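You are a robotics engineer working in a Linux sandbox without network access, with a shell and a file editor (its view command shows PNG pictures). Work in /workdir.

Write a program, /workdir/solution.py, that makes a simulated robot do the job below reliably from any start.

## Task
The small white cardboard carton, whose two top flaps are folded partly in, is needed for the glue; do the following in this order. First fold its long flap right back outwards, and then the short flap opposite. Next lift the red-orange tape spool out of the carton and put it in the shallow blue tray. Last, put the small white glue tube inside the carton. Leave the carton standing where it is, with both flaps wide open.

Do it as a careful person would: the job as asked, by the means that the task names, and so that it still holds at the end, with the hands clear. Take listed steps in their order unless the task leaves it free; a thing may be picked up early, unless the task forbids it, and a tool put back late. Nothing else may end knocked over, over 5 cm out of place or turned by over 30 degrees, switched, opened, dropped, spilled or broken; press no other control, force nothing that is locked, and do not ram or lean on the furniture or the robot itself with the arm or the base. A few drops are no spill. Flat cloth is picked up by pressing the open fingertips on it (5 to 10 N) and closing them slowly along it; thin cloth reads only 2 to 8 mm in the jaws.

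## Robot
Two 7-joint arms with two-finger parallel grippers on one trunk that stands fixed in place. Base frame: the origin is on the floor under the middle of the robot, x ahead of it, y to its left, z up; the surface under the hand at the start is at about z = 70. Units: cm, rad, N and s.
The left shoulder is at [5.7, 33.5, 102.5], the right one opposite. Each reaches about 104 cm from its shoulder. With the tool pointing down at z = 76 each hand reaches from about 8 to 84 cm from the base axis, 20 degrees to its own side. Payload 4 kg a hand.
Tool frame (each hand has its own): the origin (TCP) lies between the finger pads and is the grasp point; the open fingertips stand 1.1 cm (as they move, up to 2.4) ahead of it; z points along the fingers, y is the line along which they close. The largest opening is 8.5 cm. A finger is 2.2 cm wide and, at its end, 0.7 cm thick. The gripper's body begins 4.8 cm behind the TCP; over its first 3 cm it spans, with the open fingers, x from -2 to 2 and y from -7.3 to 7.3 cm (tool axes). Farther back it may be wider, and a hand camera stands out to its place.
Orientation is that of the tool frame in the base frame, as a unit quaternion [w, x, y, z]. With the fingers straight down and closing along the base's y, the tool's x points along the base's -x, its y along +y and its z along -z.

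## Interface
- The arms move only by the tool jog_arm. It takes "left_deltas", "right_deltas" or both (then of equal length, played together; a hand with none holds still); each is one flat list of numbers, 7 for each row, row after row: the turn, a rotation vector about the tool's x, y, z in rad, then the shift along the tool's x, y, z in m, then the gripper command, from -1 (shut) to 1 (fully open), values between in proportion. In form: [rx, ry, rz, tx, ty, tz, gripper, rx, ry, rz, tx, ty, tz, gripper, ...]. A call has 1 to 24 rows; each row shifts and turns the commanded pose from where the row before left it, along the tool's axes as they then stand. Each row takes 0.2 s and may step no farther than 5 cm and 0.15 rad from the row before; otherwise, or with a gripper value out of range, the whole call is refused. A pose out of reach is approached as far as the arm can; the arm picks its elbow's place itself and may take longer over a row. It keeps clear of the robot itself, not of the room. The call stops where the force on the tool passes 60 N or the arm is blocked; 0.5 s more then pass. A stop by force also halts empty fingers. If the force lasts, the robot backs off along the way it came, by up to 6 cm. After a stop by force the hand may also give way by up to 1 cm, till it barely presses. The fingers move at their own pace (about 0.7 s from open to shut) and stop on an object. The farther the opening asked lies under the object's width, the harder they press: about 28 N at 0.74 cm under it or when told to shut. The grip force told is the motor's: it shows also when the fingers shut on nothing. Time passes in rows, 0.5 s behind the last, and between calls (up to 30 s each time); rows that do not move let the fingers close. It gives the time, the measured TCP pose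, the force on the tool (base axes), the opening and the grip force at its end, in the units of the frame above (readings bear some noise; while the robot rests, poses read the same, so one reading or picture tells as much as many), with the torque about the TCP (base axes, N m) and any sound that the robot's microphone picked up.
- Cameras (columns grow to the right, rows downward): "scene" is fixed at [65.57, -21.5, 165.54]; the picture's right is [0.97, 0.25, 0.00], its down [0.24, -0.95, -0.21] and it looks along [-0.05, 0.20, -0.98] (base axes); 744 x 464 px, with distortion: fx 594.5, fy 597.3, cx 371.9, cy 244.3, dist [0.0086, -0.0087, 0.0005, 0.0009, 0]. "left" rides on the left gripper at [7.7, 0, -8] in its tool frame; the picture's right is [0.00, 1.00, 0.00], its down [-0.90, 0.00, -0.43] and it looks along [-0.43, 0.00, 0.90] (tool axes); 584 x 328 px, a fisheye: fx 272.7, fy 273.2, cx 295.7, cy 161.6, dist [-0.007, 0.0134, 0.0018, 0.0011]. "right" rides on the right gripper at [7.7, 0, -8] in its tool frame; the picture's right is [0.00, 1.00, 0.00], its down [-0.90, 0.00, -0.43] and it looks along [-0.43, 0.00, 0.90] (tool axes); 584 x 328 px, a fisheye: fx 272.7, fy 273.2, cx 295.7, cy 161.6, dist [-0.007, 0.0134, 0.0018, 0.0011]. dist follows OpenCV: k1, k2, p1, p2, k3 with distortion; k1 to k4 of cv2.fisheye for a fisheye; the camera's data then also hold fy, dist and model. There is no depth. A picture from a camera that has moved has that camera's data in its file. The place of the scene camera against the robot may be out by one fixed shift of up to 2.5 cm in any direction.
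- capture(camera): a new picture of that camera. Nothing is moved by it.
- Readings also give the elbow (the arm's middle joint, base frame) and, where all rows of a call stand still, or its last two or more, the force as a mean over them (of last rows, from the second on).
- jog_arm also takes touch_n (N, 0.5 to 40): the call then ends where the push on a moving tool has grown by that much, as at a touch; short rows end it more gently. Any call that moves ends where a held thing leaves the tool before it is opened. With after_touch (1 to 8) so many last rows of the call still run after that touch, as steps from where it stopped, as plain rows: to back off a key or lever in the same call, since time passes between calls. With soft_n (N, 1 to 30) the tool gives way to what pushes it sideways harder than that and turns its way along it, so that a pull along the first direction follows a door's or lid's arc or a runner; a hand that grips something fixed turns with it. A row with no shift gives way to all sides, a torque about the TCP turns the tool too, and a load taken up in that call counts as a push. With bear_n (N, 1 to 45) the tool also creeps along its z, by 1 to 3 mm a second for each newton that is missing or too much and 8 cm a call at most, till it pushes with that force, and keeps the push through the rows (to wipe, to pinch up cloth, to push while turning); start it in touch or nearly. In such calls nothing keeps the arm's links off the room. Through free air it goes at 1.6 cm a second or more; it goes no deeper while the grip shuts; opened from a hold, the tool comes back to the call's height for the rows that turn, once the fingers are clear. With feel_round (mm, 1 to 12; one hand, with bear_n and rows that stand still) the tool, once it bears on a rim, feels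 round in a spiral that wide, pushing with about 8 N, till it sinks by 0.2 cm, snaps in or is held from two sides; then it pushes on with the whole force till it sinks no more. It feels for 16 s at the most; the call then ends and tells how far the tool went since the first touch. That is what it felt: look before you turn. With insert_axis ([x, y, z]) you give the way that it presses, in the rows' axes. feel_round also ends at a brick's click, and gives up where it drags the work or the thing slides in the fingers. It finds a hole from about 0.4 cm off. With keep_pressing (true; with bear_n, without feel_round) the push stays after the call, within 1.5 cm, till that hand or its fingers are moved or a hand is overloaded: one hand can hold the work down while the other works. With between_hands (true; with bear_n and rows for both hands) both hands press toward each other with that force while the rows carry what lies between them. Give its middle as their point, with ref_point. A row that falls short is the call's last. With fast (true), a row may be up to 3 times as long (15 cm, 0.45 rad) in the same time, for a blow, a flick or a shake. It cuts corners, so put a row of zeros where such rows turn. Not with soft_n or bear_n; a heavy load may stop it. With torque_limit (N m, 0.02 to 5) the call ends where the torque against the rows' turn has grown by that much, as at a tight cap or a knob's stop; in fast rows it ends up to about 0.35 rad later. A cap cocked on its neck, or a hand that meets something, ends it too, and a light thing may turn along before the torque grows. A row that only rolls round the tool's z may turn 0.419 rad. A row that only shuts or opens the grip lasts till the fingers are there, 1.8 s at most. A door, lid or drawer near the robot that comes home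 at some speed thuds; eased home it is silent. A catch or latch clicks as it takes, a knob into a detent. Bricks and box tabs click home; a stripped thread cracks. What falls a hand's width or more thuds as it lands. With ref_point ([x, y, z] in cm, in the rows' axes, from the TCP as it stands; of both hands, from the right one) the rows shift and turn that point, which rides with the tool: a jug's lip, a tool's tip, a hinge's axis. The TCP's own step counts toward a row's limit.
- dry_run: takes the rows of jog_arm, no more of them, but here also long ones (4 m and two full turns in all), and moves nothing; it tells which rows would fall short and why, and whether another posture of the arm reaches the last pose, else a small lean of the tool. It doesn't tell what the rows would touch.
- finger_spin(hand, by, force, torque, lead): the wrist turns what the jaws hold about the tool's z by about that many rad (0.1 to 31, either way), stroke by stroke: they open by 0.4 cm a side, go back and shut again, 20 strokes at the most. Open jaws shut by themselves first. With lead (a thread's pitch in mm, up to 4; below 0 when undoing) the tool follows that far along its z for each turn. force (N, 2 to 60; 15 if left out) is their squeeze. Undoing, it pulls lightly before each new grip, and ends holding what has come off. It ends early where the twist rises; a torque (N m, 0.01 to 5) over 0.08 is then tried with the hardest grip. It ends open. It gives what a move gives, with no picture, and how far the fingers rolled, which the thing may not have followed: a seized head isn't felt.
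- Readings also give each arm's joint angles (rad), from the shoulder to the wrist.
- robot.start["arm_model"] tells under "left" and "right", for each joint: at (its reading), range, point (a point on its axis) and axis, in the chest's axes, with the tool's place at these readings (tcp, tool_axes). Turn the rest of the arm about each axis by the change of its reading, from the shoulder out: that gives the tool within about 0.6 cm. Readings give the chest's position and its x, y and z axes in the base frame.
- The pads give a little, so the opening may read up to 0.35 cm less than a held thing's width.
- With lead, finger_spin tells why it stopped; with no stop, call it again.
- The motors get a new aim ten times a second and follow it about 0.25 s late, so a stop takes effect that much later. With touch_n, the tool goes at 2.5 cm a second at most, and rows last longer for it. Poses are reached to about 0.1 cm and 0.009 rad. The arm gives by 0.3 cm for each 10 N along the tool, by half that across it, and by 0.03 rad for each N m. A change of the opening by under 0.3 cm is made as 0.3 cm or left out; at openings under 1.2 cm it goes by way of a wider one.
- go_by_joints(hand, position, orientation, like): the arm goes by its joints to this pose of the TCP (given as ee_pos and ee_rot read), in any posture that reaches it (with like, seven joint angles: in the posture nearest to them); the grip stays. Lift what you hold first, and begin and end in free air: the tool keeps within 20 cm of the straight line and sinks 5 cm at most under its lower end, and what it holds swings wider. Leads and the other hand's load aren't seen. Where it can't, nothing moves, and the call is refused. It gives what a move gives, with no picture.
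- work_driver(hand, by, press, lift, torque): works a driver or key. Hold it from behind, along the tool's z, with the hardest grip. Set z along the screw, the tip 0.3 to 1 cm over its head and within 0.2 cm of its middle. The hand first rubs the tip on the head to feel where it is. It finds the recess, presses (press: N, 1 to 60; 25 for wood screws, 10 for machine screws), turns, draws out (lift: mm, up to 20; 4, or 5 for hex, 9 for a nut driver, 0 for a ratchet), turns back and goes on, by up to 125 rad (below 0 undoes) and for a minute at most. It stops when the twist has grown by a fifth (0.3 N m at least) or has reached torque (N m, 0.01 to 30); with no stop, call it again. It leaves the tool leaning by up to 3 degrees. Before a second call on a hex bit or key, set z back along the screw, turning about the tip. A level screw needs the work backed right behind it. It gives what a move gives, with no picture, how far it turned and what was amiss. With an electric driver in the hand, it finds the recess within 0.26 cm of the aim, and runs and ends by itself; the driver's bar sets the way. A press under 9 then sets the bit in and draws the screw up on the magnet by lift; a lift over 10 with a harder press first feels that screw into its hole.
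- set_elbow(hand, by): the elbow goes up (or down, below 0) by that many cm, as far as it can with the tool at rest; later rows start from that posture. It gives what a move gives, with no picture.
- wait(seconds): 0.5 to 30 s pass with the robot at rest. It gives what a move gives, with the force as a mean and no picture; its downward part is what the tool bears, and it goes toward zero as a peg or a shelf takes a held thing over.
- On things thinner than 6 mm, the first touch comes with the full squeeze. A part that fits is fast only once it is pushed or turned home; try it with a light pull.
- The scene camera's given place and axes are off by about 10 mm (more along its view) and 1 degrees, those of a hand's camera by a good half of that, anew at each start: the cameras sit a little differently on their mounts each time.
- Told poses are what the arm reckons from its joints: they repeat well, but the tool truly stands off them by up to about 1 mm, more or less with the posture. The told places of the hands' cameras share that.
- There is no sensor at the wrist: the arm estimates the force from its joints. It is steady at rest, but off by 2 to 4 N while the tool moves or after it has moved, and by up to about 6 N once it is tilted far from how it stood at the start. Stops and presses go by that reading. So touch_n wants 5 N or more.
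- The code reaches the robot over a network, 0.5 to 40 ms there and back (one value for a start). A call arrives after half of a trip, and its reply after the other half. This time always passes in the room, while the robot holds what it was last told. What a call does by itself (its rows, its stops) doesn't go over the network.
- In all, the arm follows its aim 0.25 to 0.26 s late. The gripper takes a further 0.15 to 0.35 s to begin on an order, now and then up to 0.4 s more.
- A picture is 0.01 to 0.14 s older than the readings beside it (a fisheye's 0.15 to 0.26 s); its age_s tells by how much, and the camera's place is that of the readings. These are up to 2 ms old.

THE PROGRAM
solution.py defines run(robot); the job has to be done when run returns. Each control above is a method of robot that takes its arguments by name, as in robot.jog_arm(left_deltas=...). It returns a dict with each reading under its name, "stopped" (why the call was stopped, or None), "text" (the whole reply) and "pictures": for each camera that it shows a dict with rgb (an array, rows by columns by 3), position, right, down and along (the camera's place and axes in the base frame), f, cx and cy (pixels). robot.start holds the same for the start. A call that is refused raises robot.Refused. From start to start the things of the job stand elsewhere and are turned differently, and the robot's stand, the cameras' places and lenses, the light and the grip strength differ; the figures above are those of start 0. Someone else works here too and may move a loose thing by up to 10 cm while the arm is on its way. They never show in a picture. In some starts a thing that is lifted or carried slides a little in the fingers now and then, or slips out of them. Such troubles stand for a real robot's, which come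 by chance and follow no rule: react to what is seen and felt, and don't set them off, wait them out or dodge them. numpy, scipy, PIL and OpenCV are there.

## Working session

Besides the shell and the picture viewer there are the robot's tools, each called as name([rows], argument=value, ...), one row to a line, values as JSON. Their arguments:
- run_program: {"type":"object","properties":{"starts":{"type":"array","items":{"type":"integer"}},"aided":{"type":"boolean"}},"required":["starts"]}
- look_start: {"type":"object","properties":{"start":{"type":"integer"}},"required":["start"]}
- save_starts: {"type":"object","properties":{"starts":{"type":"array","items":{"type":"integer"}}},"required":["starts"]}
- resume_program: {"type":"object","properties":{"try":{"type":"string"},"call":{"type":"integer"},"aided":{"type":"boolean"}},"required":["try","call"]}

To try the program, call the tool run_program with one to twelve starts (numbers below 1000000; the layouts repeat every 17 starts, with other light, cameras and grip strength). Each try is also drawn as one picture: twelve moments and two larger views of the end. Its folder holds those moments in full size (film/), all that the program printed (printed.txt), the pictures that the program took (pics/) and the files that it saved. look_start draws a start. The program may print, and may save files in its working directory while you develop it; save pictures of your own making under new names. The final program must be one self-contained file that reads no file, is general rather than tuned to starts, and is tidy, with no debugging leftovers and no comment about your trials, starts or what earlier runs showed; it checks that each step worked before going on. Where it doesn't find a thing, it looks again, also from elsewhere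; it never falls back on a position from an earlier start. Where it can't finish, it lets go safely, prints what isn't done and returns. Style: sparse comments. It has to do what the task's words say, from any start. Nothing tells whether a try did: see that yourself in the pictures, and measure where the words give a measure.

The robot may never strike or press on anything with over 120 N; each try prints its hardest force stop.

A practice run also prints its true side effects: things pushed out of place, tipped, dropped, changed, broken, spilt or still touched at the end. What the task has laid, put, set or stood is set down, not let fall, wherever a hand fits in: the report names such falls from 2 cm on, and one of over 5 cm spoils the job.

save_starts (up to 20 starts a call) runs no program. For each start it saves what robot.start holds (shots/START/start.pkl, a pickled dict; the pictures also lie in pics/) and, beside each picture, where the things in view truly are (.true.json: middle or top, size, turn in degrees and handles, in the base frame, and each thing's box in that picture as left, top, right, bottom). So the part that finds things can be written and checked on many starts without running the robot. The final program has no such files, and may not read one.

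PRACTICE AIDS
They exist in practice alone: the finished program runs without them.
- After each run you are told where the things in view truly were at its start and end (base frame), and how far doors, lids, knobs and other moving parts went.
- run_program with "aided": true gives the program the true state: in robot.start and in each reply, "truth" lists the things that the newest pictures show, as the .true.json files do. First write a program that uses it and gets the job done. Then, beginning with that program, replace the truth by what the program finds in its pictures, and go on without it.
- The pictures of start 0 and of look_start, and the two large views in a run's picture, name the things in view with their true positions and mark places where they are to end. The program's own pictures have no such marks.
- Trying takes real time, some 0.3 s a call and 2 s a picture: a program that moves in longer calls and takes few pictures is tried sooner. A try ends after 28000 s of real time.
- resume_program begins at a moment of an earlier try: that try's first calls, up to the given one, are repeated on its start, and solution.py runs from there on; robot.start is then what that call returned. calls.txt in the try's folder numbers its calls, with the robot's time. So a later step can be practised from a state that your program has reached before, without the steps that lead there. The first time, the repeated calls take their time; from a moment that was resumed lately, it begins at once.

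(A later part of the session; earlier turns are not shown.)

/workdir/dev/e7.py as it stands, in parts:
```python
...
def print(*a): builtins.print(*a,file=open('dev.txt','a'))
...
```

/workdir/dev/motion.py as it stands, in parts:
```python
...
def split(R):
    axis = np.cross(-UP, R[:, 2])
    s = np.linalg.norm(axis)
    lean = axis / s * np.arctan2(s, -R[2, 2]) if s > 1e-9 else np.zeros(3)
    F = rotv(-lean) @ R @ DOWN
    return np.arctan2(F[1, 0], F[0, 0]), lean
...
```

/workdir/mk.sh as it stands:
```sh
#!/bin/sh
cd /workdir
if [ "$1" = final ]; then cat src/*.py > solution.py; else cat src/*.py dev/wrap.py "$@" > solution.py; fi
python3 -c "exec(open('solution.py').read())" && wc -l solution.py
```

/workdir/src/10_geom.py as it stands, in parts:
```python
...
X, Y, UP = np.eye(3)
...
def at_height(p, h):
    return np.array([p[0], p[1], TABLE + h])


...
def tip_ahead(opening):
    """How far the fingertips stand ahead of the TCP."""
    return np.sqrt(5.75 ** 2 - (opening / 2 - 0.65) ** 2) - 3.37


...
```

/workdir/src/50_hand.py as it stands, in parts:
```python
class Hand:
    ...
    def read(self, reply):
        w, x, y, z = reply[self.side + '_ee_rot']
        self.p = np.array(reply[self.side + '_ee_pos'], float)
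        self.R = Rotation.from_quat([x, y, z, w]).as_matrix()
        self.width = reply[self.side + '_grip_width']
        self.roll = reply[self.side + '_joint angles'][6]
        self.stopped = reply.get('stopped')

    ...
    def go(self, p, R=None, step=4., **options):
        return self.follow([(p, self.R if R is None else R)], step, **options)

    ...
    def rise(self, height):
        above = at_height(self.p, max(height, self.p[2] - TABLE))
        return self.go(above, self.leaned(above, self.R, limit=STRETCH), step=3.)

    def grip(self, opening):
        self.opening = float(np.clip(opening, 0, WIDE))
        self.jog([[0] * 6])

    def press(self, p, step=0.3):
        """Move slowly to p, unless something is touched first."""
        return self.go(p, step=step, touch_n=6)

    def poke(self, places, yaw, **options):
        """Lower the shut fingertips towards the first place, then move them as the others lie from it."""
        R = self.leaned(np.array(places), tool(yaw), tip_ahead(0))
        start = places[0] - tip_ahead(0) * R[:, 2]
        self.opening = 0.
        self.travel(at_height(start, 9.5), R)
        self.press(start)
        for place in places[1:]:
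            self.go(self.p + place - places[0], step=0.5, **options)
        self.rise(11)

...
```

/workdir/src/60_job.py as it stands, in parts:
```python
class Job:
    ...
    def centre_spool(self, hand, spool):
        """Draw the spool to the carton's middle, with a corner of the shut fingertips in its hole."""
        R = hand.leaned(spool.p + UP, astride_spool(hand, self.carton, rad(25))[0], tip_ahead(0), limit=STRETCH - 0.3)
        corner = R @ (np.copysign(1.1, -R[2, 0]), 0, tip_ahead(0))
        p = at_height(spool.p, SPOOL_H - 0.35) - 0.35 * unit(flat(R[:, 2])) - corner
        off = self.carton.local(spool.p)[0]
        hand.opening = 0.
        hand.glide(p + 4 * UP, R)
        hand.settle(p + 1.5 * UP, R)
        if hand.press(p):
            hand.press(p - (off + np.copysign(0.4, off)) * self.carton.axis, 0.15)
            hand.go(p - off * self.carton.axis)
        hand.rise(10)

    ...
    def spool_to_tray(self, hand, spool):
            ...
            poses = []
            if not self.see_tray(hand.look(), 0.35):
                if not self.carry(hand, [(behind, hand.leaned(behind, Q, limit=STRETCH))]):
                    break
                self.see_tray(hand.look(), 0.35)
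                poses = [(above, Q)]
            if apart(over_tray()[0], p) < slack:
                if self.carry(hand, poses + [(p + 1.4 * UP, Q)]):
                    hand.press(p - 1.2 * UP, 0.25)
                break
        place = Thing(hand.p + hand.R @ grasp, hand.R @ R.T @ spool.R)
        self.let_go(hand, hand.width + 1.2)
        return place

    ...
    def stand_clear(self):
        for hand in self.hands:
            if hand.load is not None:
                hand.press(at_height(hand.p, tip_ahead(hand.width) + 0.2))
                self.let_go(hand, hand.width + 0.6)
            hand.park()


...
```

```bash
cd /workdir && python3 - <<'E'
import re
def sub(f,a,b):
    s=open(f).read(); assert s.count(a)==1,(f,a,s.count(a)); open(f,'w').write(s.replace(a,b))
sub('src/50_hand.py','''    def poke(self, places''','''    def set_down(self, p, beyond=0.):
        """Lower the load to p or a little beyond; an early touch counts only if it is felt twice."""
        felt = np.inf
        while not self.press(p - beyond * UP, 0.25) and self.holding and p[2] + 0.6 < self.p[2] < felt - 0.2:
            felt = self.p[2]

    def poke(self, places''')
sub('src/60_job.py','hand.press(p - 1.2 * UP, 0.25)','hand.set_down(p, 1.2)')
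sub('src/60_job.py','''                hand.press(p)
                hand.grip(1.6)''','''                hand.set_down(p)
                hand.grip(1.6)''')
sub('src/60_job.py','hand.press(at_height(hand.p, tip_ahead(hand.width) + 0.2))','hand.set_down(at_height(hand.p, tip_ahead(hand.width) + 0.2))')
E
./mk.sh
python3 - <<'E'
import glob
# how often did the lowering over the carton end early in earlier final runs?
for d in sorted(glob.glob('/workdir/runs/05[0-7]_start*')):
    L=[l.split() for l in open(d+'/calls.txt')]
    print(d.split('/')[-1], len(L), end='; ')
E
```

```text
1373 solution.py
050_start260101 85; 050_start260102 84; 050_start260103 92; 050_start260104 117; 050_start260105 88; 050_start260106 87; 050_start260107 89; 050_start260108 87; 050_start260109 115; 050_start260110 130; 050_start260111 88; 050_start260112 125; 051_start260113 85; 051_start260114 103; 051_start260115 85; 051_start260116 121; 051_start260117 87; 051_start260118 101; 051_start260119 88; 051_start260120 89; 051_start260121 87; 051_start260122 104; 051_start260123 85; 051_start260124 178; 052_start1 197; 052_start11 191; 052_start2 155; 053_start10 189; 053_start12 171; 053_start13 229; 053_start14 118; 053_start16 103; 053_start17 230; 053_start2 190; 053_start3 188; 053_start4 194; 053_start5 175; 053_start7 191; 053_start9 94; 054_start12 162; 054_start13 154; 054_start14 147; 054_start16 152; 054_start17 227; 054_start7 150; 054_start9 164; 055_start260118 237; 055_start260124 113; 056_start310001 99; 056_start310002 89; 056_start310003 121; 056_start310004 83; 056_start310005 87; 056_start310006 116; 056_start310007 84; 056_start310008 110; 056_start310009 86; 056_start310010 98; 056_start310011 109; 056_start310012 89; 057_start310013 87; 057_start310014 121; 057_start310015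 107; 057_start310016 88; 057_start310017 119; 057_start310018 105; 057_start310019 120; 057_start310020 88; 057_start310021 114; 057_start310022 87; 057_start310023 90; 057_start310024 87; 
```

run_program(starts=[310019,310002])

```text
start 310019: the program ran to its end; ended at 145 s after 93 calls; force stops 0; side effects: none; picture: runs/060_start310019/film.png
truly, at the start (base frame, cm): white box lid middle [73.0, 5.7, 76.8], turned to 125.0 degrees (shut 175.0, open 0.0); white box flap middle [73.0, 3.6, 75.9], turned to -125.0 degrees (shut -170.0, open 0.0); orange tape spool middle [73.0, 5.0, 71.4], turned -90.0 degrees; board tray top [65.6, -12.0, 70.2], turned 95.0 degrees; white glue tube middle [66.1, 6.1, 70.5], turned 74.0 degrees; white card box middle [73.0, 5.0, 72.1], turned 0.0 degrees; blue board tray middle [65.6, -12.0, 71.2], turned 95.0 degrees; empty red can middle [81.6, 50.4, 76.8], turned -132.0 degrees
truly, at the end (base frame, cm): white box lid middle [73.1, 10.6, 74.2], turned to 1.8 degrees (shut 175.0, open 0.0); white box flap middle [73.1, 0.4, 74.2], turned to -1.4 degrees (shut -170.0, open 0.0); orange tape spool middle [65.5, -12.1, 71.5], turned -160.0 degrees; board tray top [65.6, -12.0, 70.2], turned 95.0 degrees; white glue tube middle [73.1, 5.0, 70.6], turned -180.0 degrees; white card box middle [73.1, 4.9, 72.1], turned 0.0 degrees; grey scrap tray middle [56.3, -60.2, 71.2], turned -90.0 degrees; steel alcohol dish middle [68.2, -55.2, 71.6], turned -90.0 degrees; sponge middle [68.0, -65.8, 71.6]; blue phone cover middle [57.5, -74.5, 71.1], turned 0.0 degrees
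truly, parts that move: white box lid turns from 175 (shut) to 0 (open) degrees: 125 at the start, 1.8 to 125 on the way, 1.8 at the end; white box flap turns from -170 (shut) to 0 (open) degrees: -125 at the start, -125 to -1.4 on the way, -1.4 at the end; pliers handle turns from 0 (shut) to 38 (open) degrees: 0 at the start, 0 to 0 on the way, 0 at the end
The job is done.

start 310002: the program ran to its end; ended at 143 s after 90 calls; force stops 0; side effects: none; picture: runs/060_start310002/film.png
truly, at the start (base frame, cm): white box lid middle [73.0, 5.7, 76.8], turned to 125.0 degrees (shut 175.0, open 0.0); white box flap middle [73.0, 3.6, 75.9], turned to -125.0 degrees (shut -170.0, open 0.0); orange tape spool middle [73.0, 5.0, 71.4], turned -90.0 degrees; board tray top [65.6, -12.0, 70.2], turned 95.0 degrees; white glue tube middle [66.1, 6.1, 70.5], turned 74.0 degrees; white card box middle [73.0, 5.0, 72.1], turned 0.0 degrees; blue board tray middle [65.6, -12.0, 71.2], turned 95.0 degrees; empty red can middle [81.6, 50.4, 76.8], turned -132.0 degrees; white backlight panel middle [91.7, 37.6, 71.3], turned -128.0 degrees; small ivory phone shell middle [92.9, 35.1, 70.9], turned -95.0 degrees
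truly, at the end (base frame, cm): white box lid middle [73.0, 10.6, 74.4], turned to 4.3 degrees (shut 175.0, open 0.0); white box flap middle [73.0, 0.5, 74.3], turned to -5.2 degrees (shut -170.0, open 0.0); orange tape spool middle [65.4, -12.1, 71.5], turned -161.0 degrees; board tray top [65.6, -12.0, 70.2], turned 95.0 degrees; white glue tube middle [73.1, 4.9, 70.6], turned -178.0 degrees; white card box middle [73.0, 5.0, 72.1], turned 0.0 degrees; grey scrap tray middle [56.3, -60.2, 71.2], turned -90.0 degrees; steel alcohol dish middle [68.2, -55.2, 71.6], turned -90.0 degrees; sponge middle [68.0, -65.8, 71.6]
truly, parts that move: white box lid turns from 175 (shut) to 0 (open) degrees: 125 at the start, 4.3 to 125 on the way, 4.3 at the end; white box flap turns from -170 (shut) to 0 (open) degrees: -125 at the start, -125 to -5.2 on the way, -5.2 at the end; pliers handle turns from 0 (shut) to 38 (open) degrees: 0 at the start, 0 to 0 on the way, 0 at the end
The job is done.
```

```bash
cd /workdir && for d in $(ls -d runs/* | tail -2); do echo $d; grep -n -E "STOP|grip|tube_inside" $d/dev.txt | tail -12 | cut -c1-230; done
```

```text
runs/060_start310002
19:     grip 3.85 -> 3.8 [72.87  4.85 79.58] lean 15
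20:     grip 4.55 -> 4.52 [72.98  4.94 75.27] lean 14
21:     grip 3.6 -> 4.24 [73.02  4.96 73.56] lean 15
24:   STOP call 54 move_spool/spool_to_tray stopped in row 9 (right hand): the force on the tool changed by as much as was asked; the  [41.94 41.84 98.05] [ 65.49 -12.05  73.69]
25:     grip 5.44 -> 5.48 [ 65.38 -12.09  73.69] lean 15
37:     grip 2.2 -> 2.16 [66.12  6.12 80.28] lean 0
38:     grip 0.7 -> 1.2 [65.92  6.35 72.7 ] lean 6
42:     grip 1.6 -> 1.6 [73.05  5.05 73.16] lean 0
43:     grip 0.5 -> 0.4 [73.04  5.02 74.47] lean 0
46:     tube_inside True
runs/060_start310019
19:     grip 3.85 -> 3.85 [72.94  4.9  79.51] lean 15
20:     grip 4.55 -> 4.52 [73.06  4.9  75.38] lean 15
21:     grip 3.6 -> 4.29 [73.11  4.9  73.54] lean 15
24:   STOP call 54 move_spool/spool_to_tray stopped in row 9 (right hand): the force on the tool changed by as much as was asked; the  [42.02 41.9  98.02] [ 65.42 -12.1   73.63]
25:     grip 5.49 -> 5.49 [ 65.42 -12.09  73.62] lean 15
38:     grip 2.2 -> 2.16 [66.21  6.06 80.36] lean 0
39:     grip 0.7 -> 1.17 [65.89  6.27 72.68] lean 6
43:     grip 1.6 -> 1.56 [73.1   4.97 73.32] lean 0
44:     grip 0.5 -> 0.52 [73.11  5.   74.62] lean 0
47:     tube_inside True
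```

```bash
cd /workdir && cat > dev/setdown.py <<'E'


def run(robot):
    np.set_printoptions(precision=2, suppress=True)
    hand = Hand(robot, 'left')
    hand.opening = 0.7
    jog = robot.jog_arm
    class R:
        def __getattr__(s, k): return getattr(robot, k)
        def jog_arm(s, **kw):
            r = jog(**kw); print(r['clock'], r['left_ee_pos'], r['left_grip_width'], r['left_wrist_force'], (r['stopped'] or '')[:60]); return r
    hand.robot = R()
    print('start', hand.p)
    hand.set_down(np.array([73.05, 4.95, 73.3]))
    print('up and down again')
    for _ in range(3):
        hand.go(np.array([73.05, 4.95, 77.9]))
        hand.set_down(np.array([73.05, 4.95, 73.3]))
    print('against the floor')
    hand.set_down(np.array([73.05, 4.95, 71.3]))
    hand.grip(1.6); hand.go(hand.p + 1.3 * UP); hand.grip(0.5); hand.rise(13)
E
./mk.sh dev/setdown.py
```

```text
1394 solution.py
```

resume_program(try="057_start310019", call=80)

```text
start 310019: the program ran to its end; ended at 150 s after 13 calls; force stops 0; side effects: none; picture: runs/061_start310019/film.png
truly, at the start (base frame, cm): white box lid middle [73.0, 5.7, 76.8], turned to 125.0 degrees (shut 175.0, open 0.0); white box flap middle [73.0, 3.6, 75.9], turned to -125.0 degrees (shut -170.0, open 0.0); orange tape spool middle [73.0, 5.0, 71.4], turned -90.0 degrees; board tray top [65.6, -12.0, 70.2], turned 95.0 degrees; white glue tube middle [66.1, 6.1, 70.5], turned 74.0 degrees; white card box middle [73.0, 5.0, 72.1], turned 0.0 degrees; blue board tray middle [65.6, -12.0, 71.2], turned 95.0 degrees; empty red can middle [81.6, 50.4, 76.8], turned -132.0 degrees
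truly, at the end (base frame, cm): white box lid middle [73.0, 10.6, 74.3], turned to 2.4 degrees (shut 175.0, open 0.0); white box flap middle [73.0, 0.4, 74.2], turned to -1.1 degrees (shut -170.0, open 0.0); orange tape spool middle [65.3, -12.0, 71.5], turned -162.0 degrees; board tray top [65.6, -12.0, 70.2], turned 95.0 degrees; white glue tube middle [73.2, 4.8, 70.6], turned -179.0 degrees; white card box middle [73.0, 4.9, 72.1], turned 0.0 degrees; blue board tray middle [65.6, -12.0, 71.2], turned 95.0 degrees; grey scrap tray middle [56.3, -60.2, 71.2], turned -90.0 degrees; black phone back cover middle [95.9, 31.7, 70.2], turned -52.0 degrees; small ivory phone shell middle [92.9, 35.1, 70.9], turned -95.0 degrees; white backlight panel middle [91.7, 37.6, 71.3], turned -128.0 degrees; steel alcohol dish middle [68.2, -55.2, 71.6], turned -90.0 degrees; half-peeled display middle [94.2, 40.4, 71.2], turned -122.0 degrees; sponge middle [68.0, -65.8, 71.6]; white tablet back cover middle [93.1, 42.2, 70.7], turned -89.0 degrees
truly, parts that move: white box lid turns from 175 (shut) to 0 (open) degrees: 125 at the start, 2.4 to 125 on the way, 2.4 at the end; white box flap turns from -170 (shut) to 0 (open) degrees: -125 at the start, -125 to -1.1 on the way, -1.1 at the end; pliers handle turns from 0 (shut) to 38 (open) degrees: 0 at the start, 0 to 0 on the way, 0 at the end; straight tweezers arm turns from 0 (shut) to 4 (open) degrees: -0 at the start, -0 to -0 on the way, -0 at the end
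start [72.95  4.89 78.29]
127.6 [73.13, 4.89, 73.25] 1.2 [1.3, -2.7, 1.7] 
up and down again
128.6 [73.06, 4.97, 77.92] 1.2 [0.5, -3.1, 0.8] 
132.9 [73.11, 4.93, 73.34] 1.2 [0.2, -1.7, 0.9] 
133.9 [73.0, 4.94, 77.89] 1.2 [0.6, 0.6, 0.1] 
138.2 [72.98, 4.93, 73.31] 1.2 [0.8, -1.5, 0.6] 
139.2 [73.05, 4.99, 77.98] 1.2 [0.9, -1.6, 0.1] 
143.5 [73.02, 4.94, 73.14] 1.2 [0.5, -1.6, 1.4] 
against the floor
145.1 [73.09, 4.92, 72.7] 1.2 [0.5, -1.8, 1.5] stopped in row 6 (left hand): the force on the tool changed 
146.4 [73.09, 4.92, 72.7] 1.2 [0.4, -1.3, 1.6] stopped in row 4 (left hand): the force on the tool changed 
147.3 [73.09, 4.92, 72.73] 1.61 [0.5, -0.9, 1.1] 
148.0 [73.01, 4.97, 73.96] 1.61 [0.4, -1.8, 0.5] 
149.1 [73.02, 4.93, 74.01] 0.57 [0.4, -0.6, 0.8] 
150.3 [73.0, 4.92, 83.07] 0.57 [1.6, -1.8, 0.1]
```

```bash
cd /workdir && ./mk.sh final
```

```text
1328 solution.py
```

```bash
cd /workdir && cp solution.py dev/solution_062.py && awk 'length>120' solution.py | wc -l; grep -n -E "dev\(|pickle|open\(|truth" solution.py; python3 -m pyflakes solution.py 2>&1 | head
```

```text
0
python3.13: No module named pyflakes
```

run_program(starts=[420001,420002,420003,420004,420005,420006,420007,420008,420009,420010,420011,420012])

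```text
start 420001: the program ran to its end; ended at 152 s after 94 calls; force stops 0; side effects: none; picture: runs/062_start420001/film.png
truly, at the start (base frame, cm): white box lid middle [68.0, -4.3, 76.8], turned to 125.0 degrees (shut 175.0, open 0.0); white box flap middle [68.0, -6.4, 75.9], turned to -125.0 degrees (shut -170.0, open 0.0); orange tape spool middle [68.0, -5.0, 71.4], turned -90.0 degrees; board tray top [52.7, -38.1, 70.2], turned -142.0 degrees; white glue tube middle [54.8, 36.7, 70.5], turned 91.0 degrees; white card box middle [68.0, -5.0, 72.1], turned 0.0 degrees; blue board tray middle [52.7, -38.1, 71.2], turned -142.0 degrees; narrow charger lead tip middle [79.3, -49.3, 70.3], turned 179.0 degrees; steel alcohol dish middle [63.2, -65.2, 71.6], turned -90.0 degrees
truly, at the end (base frame, cm): white box lid middle [68.0, 0.6, 74.3], turned to 2.3 degrees (shut 175.0, open 0.0); white box flap middle [68.1, -9.5, 74.2], turned to -2.9 degrees (shut -170.0, open 0.0); orange tape spool middle [53.0, -38.1, 71.5], turned -89.0 degrees; board tray top [52.7, -38.1, 70.2], turned -142.0 degrees; white glue tube middle [68.1, -4.9, 70.6], turned 179.0 degrees; white card box middle [68.1, -5.0, 72.1], turned 0.0 degrees; blue board tray middle [52.7, -38.1, 71.2], turned -142.0 degrees; grey scrap tray middle [51.3, -70.2, 71.2], turned -90.0 degrees; empty red can middle [76.6, 40.4, 76.8], turned -132.0 degrees; steel alcohol dish middle [63.2, -65.2, 71.6], turned -90.0 degrees
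truly, parts that move: white box lid turns from 175 (shut) to 0 (open) degrees: 125 at the start, 2.3 to 125 on the way, 2.3 at the end; white box flap turns from -170 (shut) to 0 (open) degrees: -125 at the start, -125 to -2.9 on the way, -2.9 at the end; pliers handle turns from 0 (shut) to 38 (open) degrees: 0 at the start, 0 to 0 on the way, 0 at the end; curved tweezers arm turns from 0 (shut) to 4 (open) degrees: -0 at the start, -0 to -0 on the way, -0 at the end
The job is done.

start 420002: the program ran to its end; ended at 232 s after 143 calls; force stops 0; side effects: none; picture: runs/062_start420002/film.png
truly, at the start (base frame, cm): white box lid middle [73.0, -4.3, 76.8], turned to 125.0 degrees (shut 175.0, open 0.0); white box flap middle [73.0, -6.4, 75.9], turned to -125.0 degrees (shut -170.0, open 0.0); orange tape spool middle [73.0, -5.0, 71.4], turned -90.0 degrees; board tray top [71.9, -19.3, 70.2], turned 15.0 degrees; white glue tube middle [66.3, 31.3, 70.5], turned -103.0 degrees; white card box middle [73.0, -5.0, 72.1], turned 0.0 degrees; blue board tray middle [71.9, -19.3, 71.2], turned 15.0 degrees
truly, at the end (base frame, cm): white box lid middle [73.0, 0.6, 74.2], turned to 1.6 degrees (shut 175.0, open 0.0); white box flap middle [73.0, -9.6, 74.2], turned to -1.0 degrees (shut -170.0, open 0.0); orange tape spool middle [72.0, -19.7, 71.5], turned -90.0 degrees; board tray top [71.9, -19.3, 70.2], turned 15.0 degrees; white glue tube middle [73.0, -5.0, 70.6], turned 178.0 degrees; white card box middle [73.0, -5.1, 72.1], turned 0.0 degrees; grey scrap tray middle [56.3, -70.2, 71.2], turned -90.0 degrees; steel alcohol dish middle [68.2, -65.2, 71.6], turned -90.0 degrees; empty red can middle [81.6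, 40.4, 76.8], turned -132.0 degrees
truly, parts that move: white box lid turns from 175 (shut) to 0 (open) degrees: 125 at the start, 1.6 to 125 on the way, 1.6 at the end; white box flap turns from -170 (shut) to 0 (open) degrees: -125 at the start, -125 to -1 on the way, -1 at the end; pliers handle turns from 0 (shut) to 38 (open) degrees: 0 at the start, 0 to 0 on the way, 0 at the end; foil tape tail turns from 0 (shut) to 100 (open) degrees: -0.2 at the start, -0.2 to -0.2 on the way, -0.2 at the end; curved tweezers arm turns from 0 (shut) to 4 (open) degrees: -0 at the start, -0 to -0 on the way, -0 at the end
The job is done.

start 420003: the program ran to its end; ended at 135 s after 83 calls; force stops 0; side effects: none; picture: runs/062_start420003/film.png
truly, at the start (base frame, cm): white box lid middle [78.0, 5.7, 76.8], turned to 125.0 degrees (shut 175.0, open 0.0); white box flap middle [78.0, 3.6, 75.9], turned to -125.0 degrees (shut -170.0, open 0.0); orange tape spool middle [78.0, 5.0, 71.4], turned -90.0 degrees; board tray top [62.6, -37.2, 70.2], turned -67.0 degrees; white glue tube middle [68.4, 20.6, 70.5], turned 166.0 degrees; white card box middle [78.0, 5.0, 72.1], turned 0.0 degrees; blue board tray middle [62.6, -37.2, 71.2], turned -67.0 degrees
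truly, at the end (base frame, cm): white box lid middle [78.0, 10.7, 74.3], turned to 2.5 degrees (shut 175.0, open 0.0); white box flap middle [78.1, 0.5, 74.3], turned to -3.3 degrees (shut -170.0, open 0.0); orange tape spool middle [61.2, -33.8, 71.5], turned -51.0 degrees; board tray top [62.6, -37.2, 70.2], turned -67.0 degrees; white glue tube middle [78.1, 4.9, 70.6], turned 180.0 degrees; white card box middle [78.0, 5.0, 72.1], turned 0.0 degrees; blue board tray middle [62.6, -37.2, 71.2], turned -67.0 degrees; grey scrap tray middle [61.3, -60.2, 71.2], turned -90.0 degrees; steel alcohol dish middle [73.2, -55.2, 71.6], turned -90.0 degrees
truly, parts that move: white box lid turns from 175 (shut) to 0 (open) degrees: 125 at the start, 2.5 to 125 on the way, 2.5 at the end; white box flap turns from -170 (shut) to 0 (open) degrees: -125 at the start, -125 to -3.3 on the way, -3.3 at the end; pliers handle turns from 0 (shut) to 38 (open) degrees: 0 at the start, 0 to 0 on the way, 0 at the end
The job is done.

start 420004: the program ran to its end; ended at 188 s after 109 calls; force stops 0; side effects: none; picture: runs/062_start420004/film.png
truly, at the start (base frame, cm): white box lid middle [73.0, -4.3, 76.8], turned to 125.0 degrees (shut 175.0, open 0.0); white box flap middle [73.0, -6.4, 75.9], turned to -125.0 degrees (shut -170.0, open 0.0); orange tape spool middle [73.0, -5.0, 71.4], turned -90.0 degrees; board tray top [73.2, -33.8, 70.2], turned 113.0 degrees; white glue tube middle [57.3, 21.2, 70.5], turned -19.0 degrees; white card box middle [73.0, -5.0, 72.1], turned 0.0 degrees; blue board tray middle [73.2, -33.8, 71.2], turned 113.0 degrees
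truly, at the end (base frame, cm): white box lid middle [73.0, 0.6, 74.2], turned to 1.3 degrees (shut 175.0, open 0.0); white box flap middle [73.1, -9.6, 74.2], turned to -1.7 degrees (shut -170.0, open 0.0); orange tape spool middle [73.6, -34.2, 71.5], turned -90.0 degrees; board tray top [73.2, -33.8, 70.2], turned 113.0 degrees; white glue tube middle [73.0, -5.1, 70.6], turned -3.0 degrees; white card box middle [73.0, -5.0, 72.1], turned 0.0 degrees; grey scrap tray middle [56.3, -70.2, 71.2], turned -90.0 degrees; blue board tray middle [73.2, -33.8, 71.2], turned 113.0 degrees; steel alcohol dish middle [68.2, -65.2, 71.6], turned -90.0 degrees
truly, parts that move: white box lid turns from 175 (shut) to 0 (open) degrees: 125 at the start, 1.3 to 125 on the way, 1.3 at the end; white box flap turns from -170 (shut) to 0 (open) degrees: -125 at the start, -125 to -1.7 on the way, -1.7 at the end; pliers handle turns from 0 (shut) to 38 (open) degrees: 0 at the start, 0 to 0 on the way, 0 at the end; foil tape tail turns from 0 (shut) to 100 (open) degrees: -0.2 at the start, -0.2 to -0.2 on the way, -0.2 at the end; foil tape tail turns from 0 (shut) to 100 (open) degrees: -0.2 at the start, -0.2 to -0.2 on the way, -0.2 at the end; foil tape tail turns from 0 (shut) to 100 (open) degrees: 0.2 at the start, 0.2 to 0.2 on the way, 0.2 at the end; straight tweezers arm turns from 0 (shut) to 4 (open) degrees: -0 at the start, -0 to -0 on the way, -0 at the end
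The job is done.

start 420005: the program ran to its end; ended at 140 s after 90 calls; force stops 0; side effects: none; picture: runs/062_start420005/film.png
truly, at the start (base frame, cm): white box lid middle [73.0, 0.7, 76.8], turned to 125.0 degrees (shut 175.0, open 0.0); white box flap middle [73.0, -1.4, 75.9], turned to -125.0 degrees (shut -170.0, open 0.0); orange tape spool middle [73.0, 0.0, 71.4], turned -90.0 degrees; board tray top [70.4, -19.2, 70.2], turned -171.0 degrees; white glue tube middle [73.1, 27.2, 70.5], turned 59.0 degrees; white card box middle [73.0, 0.0, 72.1], turned 0.0 degrees; blue board tray middle [70.4, -19.2, 71.2], turned -171.0 degrees
truly, at the end (base frame, cm): white box lid middle [73.1, 5.6, 74.3], turned to 2.6 degrees (shut 175.0, open 0.0); white box flap middle [73.1, -4.5, 74.2], turned to -2.2 degrees (shut -170.0, open 0.0); orange tape spool middle [70.4, -19.1, 71.5], turned -168.0 degrees; board tray top [70.4, -19.2, 70.2], turned -171.0 degrees; white glue tube middle [72.9, 0.0, 70.6], turned 0.0 degrees; white card box middle [73.1, 0.0, 72.1], turned 0.0 degrees; grey scrap tray middle [56.3, -65.2, 71.2], turned -90.0 degrees; steel alcohol dish middle [68.2, -60.2, 71.6], turned -90.0 degrees
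truly, parts that move: white box lid turns from 175 (shut) to 0 (open) degrees: 125 at the start, 2.6 to 125 on the way, 2.6 at the end; white box flap turns from -170 (shut) to 0 (open) degrees: -125 at the start, -125 to -2.2 on the way, -2.2 at the end
The job is done.

start 420006: the program ran to its end; ended at 138 s after 89 calls; force stops 0; side effects: none; picture: runs/062_start420006/film.png
truly, at the start (base frame, cm): white box lid middle [73.0, 0.7, 76.8], turned to 125.0 degrees (shut 175.0, open 0.0); white box flap middle [73.0, -1.4, 75.9], turned to -125.0 degrees (shut -170.0, open 0.0); orange tape spool middle [73.0, 0.0, 71.4], turned -90.0 degrees; board tray top [58.5, -13.9, 70.2], turned 175.0 degrees; white glue tube middle [57.9, 40.6, 70.5], turned 124.0 degrees; white card box middle [73.0, 0.0, 72.1], turned 0.0 degrees; blue board tray middle [58.5, -13.9, 71.2], turned 175.0 degrees; empty red can middle [81.6, 45.4, 76.8], turned -132.0 degrees
truly, at the end (base frame, cm): white box lid middle [73.0, 5.6, 74.2], turned to 1.5 degrees (shut 175.0, open 0.0); white box flap middle [73.0, -4.6, 74.3], turned to -4.5 degrees (shut -170.0, open 0.0); orange tape spool middle [58.4, -13.5, 71.5], turned -160.0 degrees; board tray top [58.5, -13.9, 70.2], turned 175.0 degrees; white glue tube middle [73.2, 0.0, 70.6], turned 179.0 degrees; white card box middle [73.0, 0.0, 72.1], turned 0.0 degrees; grey scrap tray middle [56.3, -65.2, 71.2], turned -90.0 degrees; steel alcohol dish middle [68.2, -60.2, 71.6], turned -90.0 degrees; blue board tray middle [58.5, -13.9, 71.2], turned 175.0 degrees
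truly, parts that move: white box lid turns from 175 (shut) to 0 (open) degrees: 125 at the start, 1.5 to 125 on the way, 1.5 at the end; white box flap turns from -170 (shut) to 0 (open) degrees: -125 at the start, -125 to -4.5 on the way, -4.5 at the end; curved tweezers arm turns from 0 (shut) to 4 (open) degrees: -0 at the start, -0 to -0 on the way, -0 at the end
The job is done.

start 420007: the program ran to its end; ended at 157 s after 101 calls; force stops 0; side effects: none; picture: runs/062_start420007/film.png
truly, at the start (base frame, cm): white box lid middle [73.0, 5.7, 76.8], turned to 125.0 degrees (shut 175.0, open 0.0); white box flap middle [73.0, 3.6, 75.9], turned to -125.0 degrees (shut -170.0, open 0.0); orange tape spool middle [73.0, 5.0, 71.4], turned -90.0 degrees; board tray top [74.2, -18.8, 70.2], turned 60.0 degrees; white glue tube middle [60.6, 45.9, 70.5], turned -52.0 degrees; white card box middle [73.0, 5.0, 72.1], turned 0.0 degrees; blue board tray middle [74.2, -18.8, 71.2], turned 60.0 degrees; empty red can middle [81.6, 50.4, 76.8], turned -132.0 degrees
truly, at the end (base frame, cm): white box lid middle [73.0, 10.5, 74.3], turned to 2.3 degrees (shut 175.0, open 0.0); white box flap middle [73.0, 0.4, 74.3], turned to -4.6 degrees (shut -170.0, open 0.0); orange tape spool middle [74.4, -18.6, 71.5], turned -167.0 degrees; board tray top [74.2, -18.8, 70.2], turned 61.0 degrees; white glue tube middle [72.9, 5.0, 70.6], turned 2.0 degrees; white card box middle [73.0, 4.9, 72.1], turned 0.0 degrees; grey scrap tray middle [56.3, -60.2, 71.2], turned -90.0 degrees; steel alcohol dish middle [68.2, -55.2, 71.6], turned -90.0 degrees; sponge middle [68.0, -65.8, 71.6]
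truly, parts that move: white box lid turns from 175 (shut) to 0 (open) degrees: 125 at the start, 2.3 to 125 on the way, 2.3 at the end; white box flap turns from -170 (shut) to 0 (open) degrees: -125 at the start, -125 to -4.6 on the way, -4.6 at the end; pliers handle turns from 0 (shut) to 38 (open) degrees: 0 at the start, 0 to 0 on the way, 0 at the end; foil tape tail turns from 0 (shut) to 100 (open) degrees: -0.2 at the start, -0.2 to -0.2 on the way, -0.2 at the end; foil tape tail turns from 0 (shut) to 100 (open) degrees: -0.2 at the start, -0.2 to -0.2 on the way, -0.2 at the end; foil tape tail turns from 0 (shut) to 100 (open) degrees: 0.2 at the start, 0.2 to 0.2 on the way, 0.2 at the end; curved tweezers arm turns from 0 (shut) to 4 (open) degrees: -0 at the start, -0 to -0 on the way, -0 at the end
The job is done.

start 420008: the program ran to its end; ended at 152 s after 98 calls; force stops 0; side effects: none; picture: runs/062_start420008/film.png
truly, at the start (base frame, cm): white box lid middle [73.0, -4.3, 76.8], turned to 125.0 degrees (shut 175.0, open 0.0); white box flap middle [73.0, -6.4, 75.9], turned to -125.0 degrees (shut -170.0, open 0.0); orange tape spool middle [73.0, -5.0, 71.4], turned -90.0 degrees; board tray top [62.8, -38.5, 70.2], turned 17.0 degrees; white glue tube middle [59.0, 12.3, 70.5], turned 14.0 degrees; white card box middle [73.0, -5.0, 72.1], turned 0.0 degrees; blue board tray middle [62.8, -38.5, 71.2], turned 17.0 degrees
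truly, at the end (base frame, cm): white box lid middle [72.9, 0.6, 74.2], turned to 1.1 degrees (shut 175.0, open 0.0); white box flap middle [73.0, -9.5, 74.2], turned to -0.9 degrees (shut -170.0, open 0.0); orange tape spool middle [62.6, -38.6, 71.5], turned -90.0 degrees; board tray top [62.8, -38.5, 70.2], turned 17.0 degrees; white glue tube middle [72.9, -4.8, 70.6], turned 1.0 degrees; white card box middle [73.0, -5.0, 72.1], turned 0.0 degrees; blue board tray middle [62.8, -38.5, 71.2], turned 17.0 degrees; grey scrap tray middle [56.3, -70.2, 71.2], turned -90.0 degrees; steel alcohol dish middle [68.2, -65.2, 71.6], turned -90.0 degrees
truly, parts that move: white box lid turns from 175 (shut) to 0 (open) degrees: 125 at the start, 1.1 to 125 on the way, 1.1 at the end; white box flap turns from -170 (shut) to 0 (open) degrees: -125 at the start, -125 to -0.9 on the way, -0.9 at the end; pliers handle turns from 0 (shut) to 38 (open) degrees: 0 at the start, 0 to 0 on the way, 0 at the end
The job is done.

start 420009: the program ran to its end; ended at 145 s after 91 calls; force stops 0; side effects: none; picture: runs/062_start420009/film.png
truly, at the start (base frame, cm): white box lid middle [73.0, 5.7, 76.8], turned to 125.0 degrees (shut 175.0, open 0.0); white box flap middle [73.0, 3.6, 75.9], turned to -125.0 degrees (shut -170.0, open 0.0); board tray top [65.6, -12.0, 70.2], turned 95.0 degrees; white glue tube middle [66.1, 6.1, 70.5], turned 74.0 degrees; white card box middle [73.0, 5.0, 72.1], turned 0.0 degrees; blue board tray middle [65.6, -12.0, 71.2], turned 95.0 degrees
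truly, at the end (base frame, cm): white box lid middle [72.9, 10.6, 74.3], turned to 3.2 degrees (shut 175.0, open 0.0); white box flap middle [73.0, 0.4, 74.2], turned to -2.3 degrees (shut -170.0, open 0.0); orange tape spool middle [65.5, -12.0, 71.5], turned -160.0 degrees; board tray top [65.6, -12.0, 70.2], turned 95.0 degrees; white glue tube middle [73.0, 5.0, 70.6], turned -180.0 degrees; white card box middle [73.0, 4.9, 72.1], turned 0.0 degrees; grey scrap tray middle [56.3, -60.2, 71.2], turned -90.0 degrees; steel alcohol dish middle [68.2, -55.2, 71.6], turned -90.0 degrees; sponge middle [68.0, -65.8, 71.6]
truly, parts that move: white box lid turns from 175 (shut) to 0 (open) degrees: 125 at the start, 3.2 to 125 on the way, 3.2 at the end; white box flap turns from -170 (shut) to 0 (open) degrees: -125 at the start, -125 to -2.3 on the way, -2.3 at the end; pliers handle turns from 0 (shut) to 38 (open) degrees: 0 at the start, 0 to 0 on the way, 0 at the end; foil tape tail turns from 0 (shut) to 100 (open) degrees: -0.2 at the start, -0.2 to -0.2 on the way, -0.2 at the end; foil tape tail turns from 0 (shut) to 100 (open) degrees: 0.2 at the start, 0.2 to 0.2 on the way, 0.2 at the end; curved tweezers arm turns from 0 (shut) to 4 (open) degrees: -0 at the start, -0 to -0 on the way, -0 at the end; foil tape tail turns from 0 (shut) to 100 (open) degrees: -0.2 at the start, -0.2 to -0.2 on the way, -0.2 at the end
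The job is done.

start 420010: the program ran to its end; ended at 130 s after 85 calls; force stops 0; side effects: none; picture: runs/062_start420010/film.png
truly, at the start (base frame, cm): white box lid middle [68.0, 0.7, 76.8], turned to 125.0 degrees (shut 175.0, open 0.0); white box flap middle [68.0, -1.4, 75.9], turned to -125.0 degrees (shut -170.0, open 0.0); orange tape spool middle [68.0, 0.0, 71.4], turned -90.0 degrees; board tray top [69.2, -30.8, 70.2], turned 153.0 degrees; white glue tube middle [52.0, 22.7, 70.5], turned -29.0 degrees; white card box middle [68.0, 0.0, 72.1], turned 0.0 degrees; blue board tray middle [69.2, -30.8, 71.2], turned 153.0 degrees
truly, at the end (base frame, cm): white box lid middle [68.0, 5.6, 74.2], turned to 1.8 degrees (shut 175.0, open 0.0); white box flap middle [68.1, -4.5, 74.2], turned to -1.8 degrees (shut -170.0, open 0.0); orange tape spool middle [69.5, -31.0, 71.5], turned -90.0 degrees; board tray top [69.2, -30.8, 70.2], turned 153.0 degrees; white glue tube middle [68.1, -0.1, 70.6], turned 0.0 degrees; white card box middle [68.1, 0.0, 72.1], turned 0.0 degrees; grey scrap tray middle [51.3, -65.2, 71.2], turned -90.0 degrees; steel alcohol dish middle [63.2, -60.2, 71.6], turned -90.0 degrees; blue board tray middle [69.2, -30.8, 71.2], turned 153.0 degrees; empty red can middle [76.6, 45.4, 76.8], turned -132.0 degrees; glue crumb middle [76.1, 37.7, 70.1], turned 60.0 degrees; sponge middle [63.0, -70.8, 71.6]
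truly, parts that move: white box lid turns from 175 (shut) to 0 (open) degrees: 125 at the start, 1.8 to 125 on the way, 1.8 at the end; white box flap turns from -170 (shut) to 0 (open) degrees: -125 at the start, -125 to -1.8 on the way, -1.8 at the end; pliers handle turns from 0 (shut) to 38 (open) degrees: 0 at the start, 0 to 0 on the way, 0 at the end; foil tape tail turns from 0 (shut) to 100 (open) degrees: -0.2 at the start, -0.2 to -0.2 on the way, -0.2 at the end; foil tape tail turns from 0 (shut) to 100 (open) degrees: -0.2 at the start, -0.2 to -0.2 on the way, -0.2 at the end; foil tape tail turns from 0 (shut) to 100 (open) degrees: 0.2 at the start, 0.2 to 0.2 on the way, 0.2 at the end; curved tweezers arm turns from 0 (shut) to 4 (open) degrees: -0 at the start, -0 to -0 on the way, -0 at the end
The job is done.

start 420011: the program ran to its end; ended at 133 s after 85 calls; force stops 0; side effects: none; picture: runs/062_start420011/film.png
truly, at the start (base frame, cm): white box lid middle [68.0, -4.3, 76.8], turned to 125.0 degrees (shut 175.0, open 0.0); white box flap middle [68.0, -6.4, 75.9], turned to -125.0 degrees (shut -170.0, open 0.0); orange tape spool middle [68.0, -5.0, 71.4], turned -90.0 degrees; board tray top [52.5, -31.1, 70.2], turned 122.0 degrees; white glue tube middle [49.8, 25.6, 70.5], turned -15.0 degrees; white card box middle [68.0, -5.0, 72.1], turned 0.0 degrees; blue board tray middle [52.5, -31.1, 71.2], turned 122.0 degrees
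truly, at the end (base frame, cm): white box lid middle [68.1, 0.6, 74.3], turned to 2.6 degrees (shut 175.0, open 0.0); white box flap middle [68.1, -9.5, 74.2], turned to -1.1 degrees (shut -170.0, open 0.0); orange tape spool middle [53.0, -31.1, 71.5], turned -90.0 degrees; board tray top [52.5, -31.1, 70.2], turned 122.0 degrees; white glue tube middle [68.0, -5.0, 70.6], turned 0.0 degrees; white card box middle [68.1, -5.0, 72.1], turned 0.0 degrees; blue board tray middle [52.5, -31.1, 71.2], turned 122.0 degrees; grey scrap tray middle [51.3, -70.2, 71.2], turned -90.0 degrees; empty red can middle [76.6, 40.4, 76.8], turned -132.0 degrees; steel alcohol dish middle [63.2, -65.2, 71.6], turned -90.0 degrees
truly, parts that move: white box lid turns from 175 (shut) to 0 (open) degrees: 125 at the start, 2.6 to 125 on the way, 2.6 at the end; white box flap turns from -170 (shut) to 0 (open) degrees: -125 at the start, -125 to -1.1 on the way, -1.1 at the end
The job is done.

start 420012: the program ran to its end; ended at 139 s after 89 calls; force stops 0; side effects: none; picture: runs/062_start420012/film.png
truly, at the start (base frame, cm): white box lid middle [73.0, 0.7, 76.8], turned to 125.0 degrees (shut 175.0, open 0.0); white box flap middle [73.0, -1.4, 75.9], turned to -125.0 degrees (shut -170.0, open 0.0); orange tape spool middle [73.0, 0.0, 71.4], turned -90.0 degrees; board tray top [65.7, -31.3, 70.2], turned 131.0 degrees; white glue tube middle [62.6, 6.4, 70.5], turned -134.0 degrees; white card box middle [73.0, 0.0, 72.1], turned 0.0 degrees; blue board tray middle [65.7, -31.3, 71.2], turned 131.0 degrees; steel alcohol dish middle [68.2, -60.2, 71.6], turned -90.0 degrees; narrow charger lead tip middle [84.3, -44.3, 70.3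], turned 179.0 degrees; grey scrap tray middle [56.3, -65.2, 71.2], turned -90.0 degrees
truly, at the end (base frame, cm): white box lid middle [73.1, 5.6, 74.3], turned to 3.0 degrees (shut 175.0, open 0.0); white box flap middle [73.1, -4.6, 74.2], turned to -2.4 degrees (shut -170.0, open 0.0); orange tape spool middle [65.8, -31.6, 71.5], turned 179.0 degrees; board tray top [65.7, -31.3, 70.2], turned 131.0 degrees; white glue tube middle [73.2, 0.0, 70.6], turned -180.0 degrees; white card box middle [73.1, -0.1, 72.1], turned 0.0 degrees; blue board tray middle [65.7, -31.3, 71.2], turned 131.0 degrees; grey scrap tray middle [56.3, -65.2, 71.2], turned -90.0 degrees; steel alcohol dish middle [68.2, -60.2, 71.6], turned -90.0 degrees
truly, parts that move: white box lid turns from 175 (shut) to 0 (open) degrees: 125 at the start, 3 to 125 on the way, 3 at the end; white box flap turns from -170 (shut) to 0 (open) degrees: -125 at the start, -125 to -2.4 on the way, -2.4 at the end; pliers handle turns from 0 (shut) to 38 (open) degrees: 0 at the start, 0 to 0 on the way, 0 at the end
The job is done.
```

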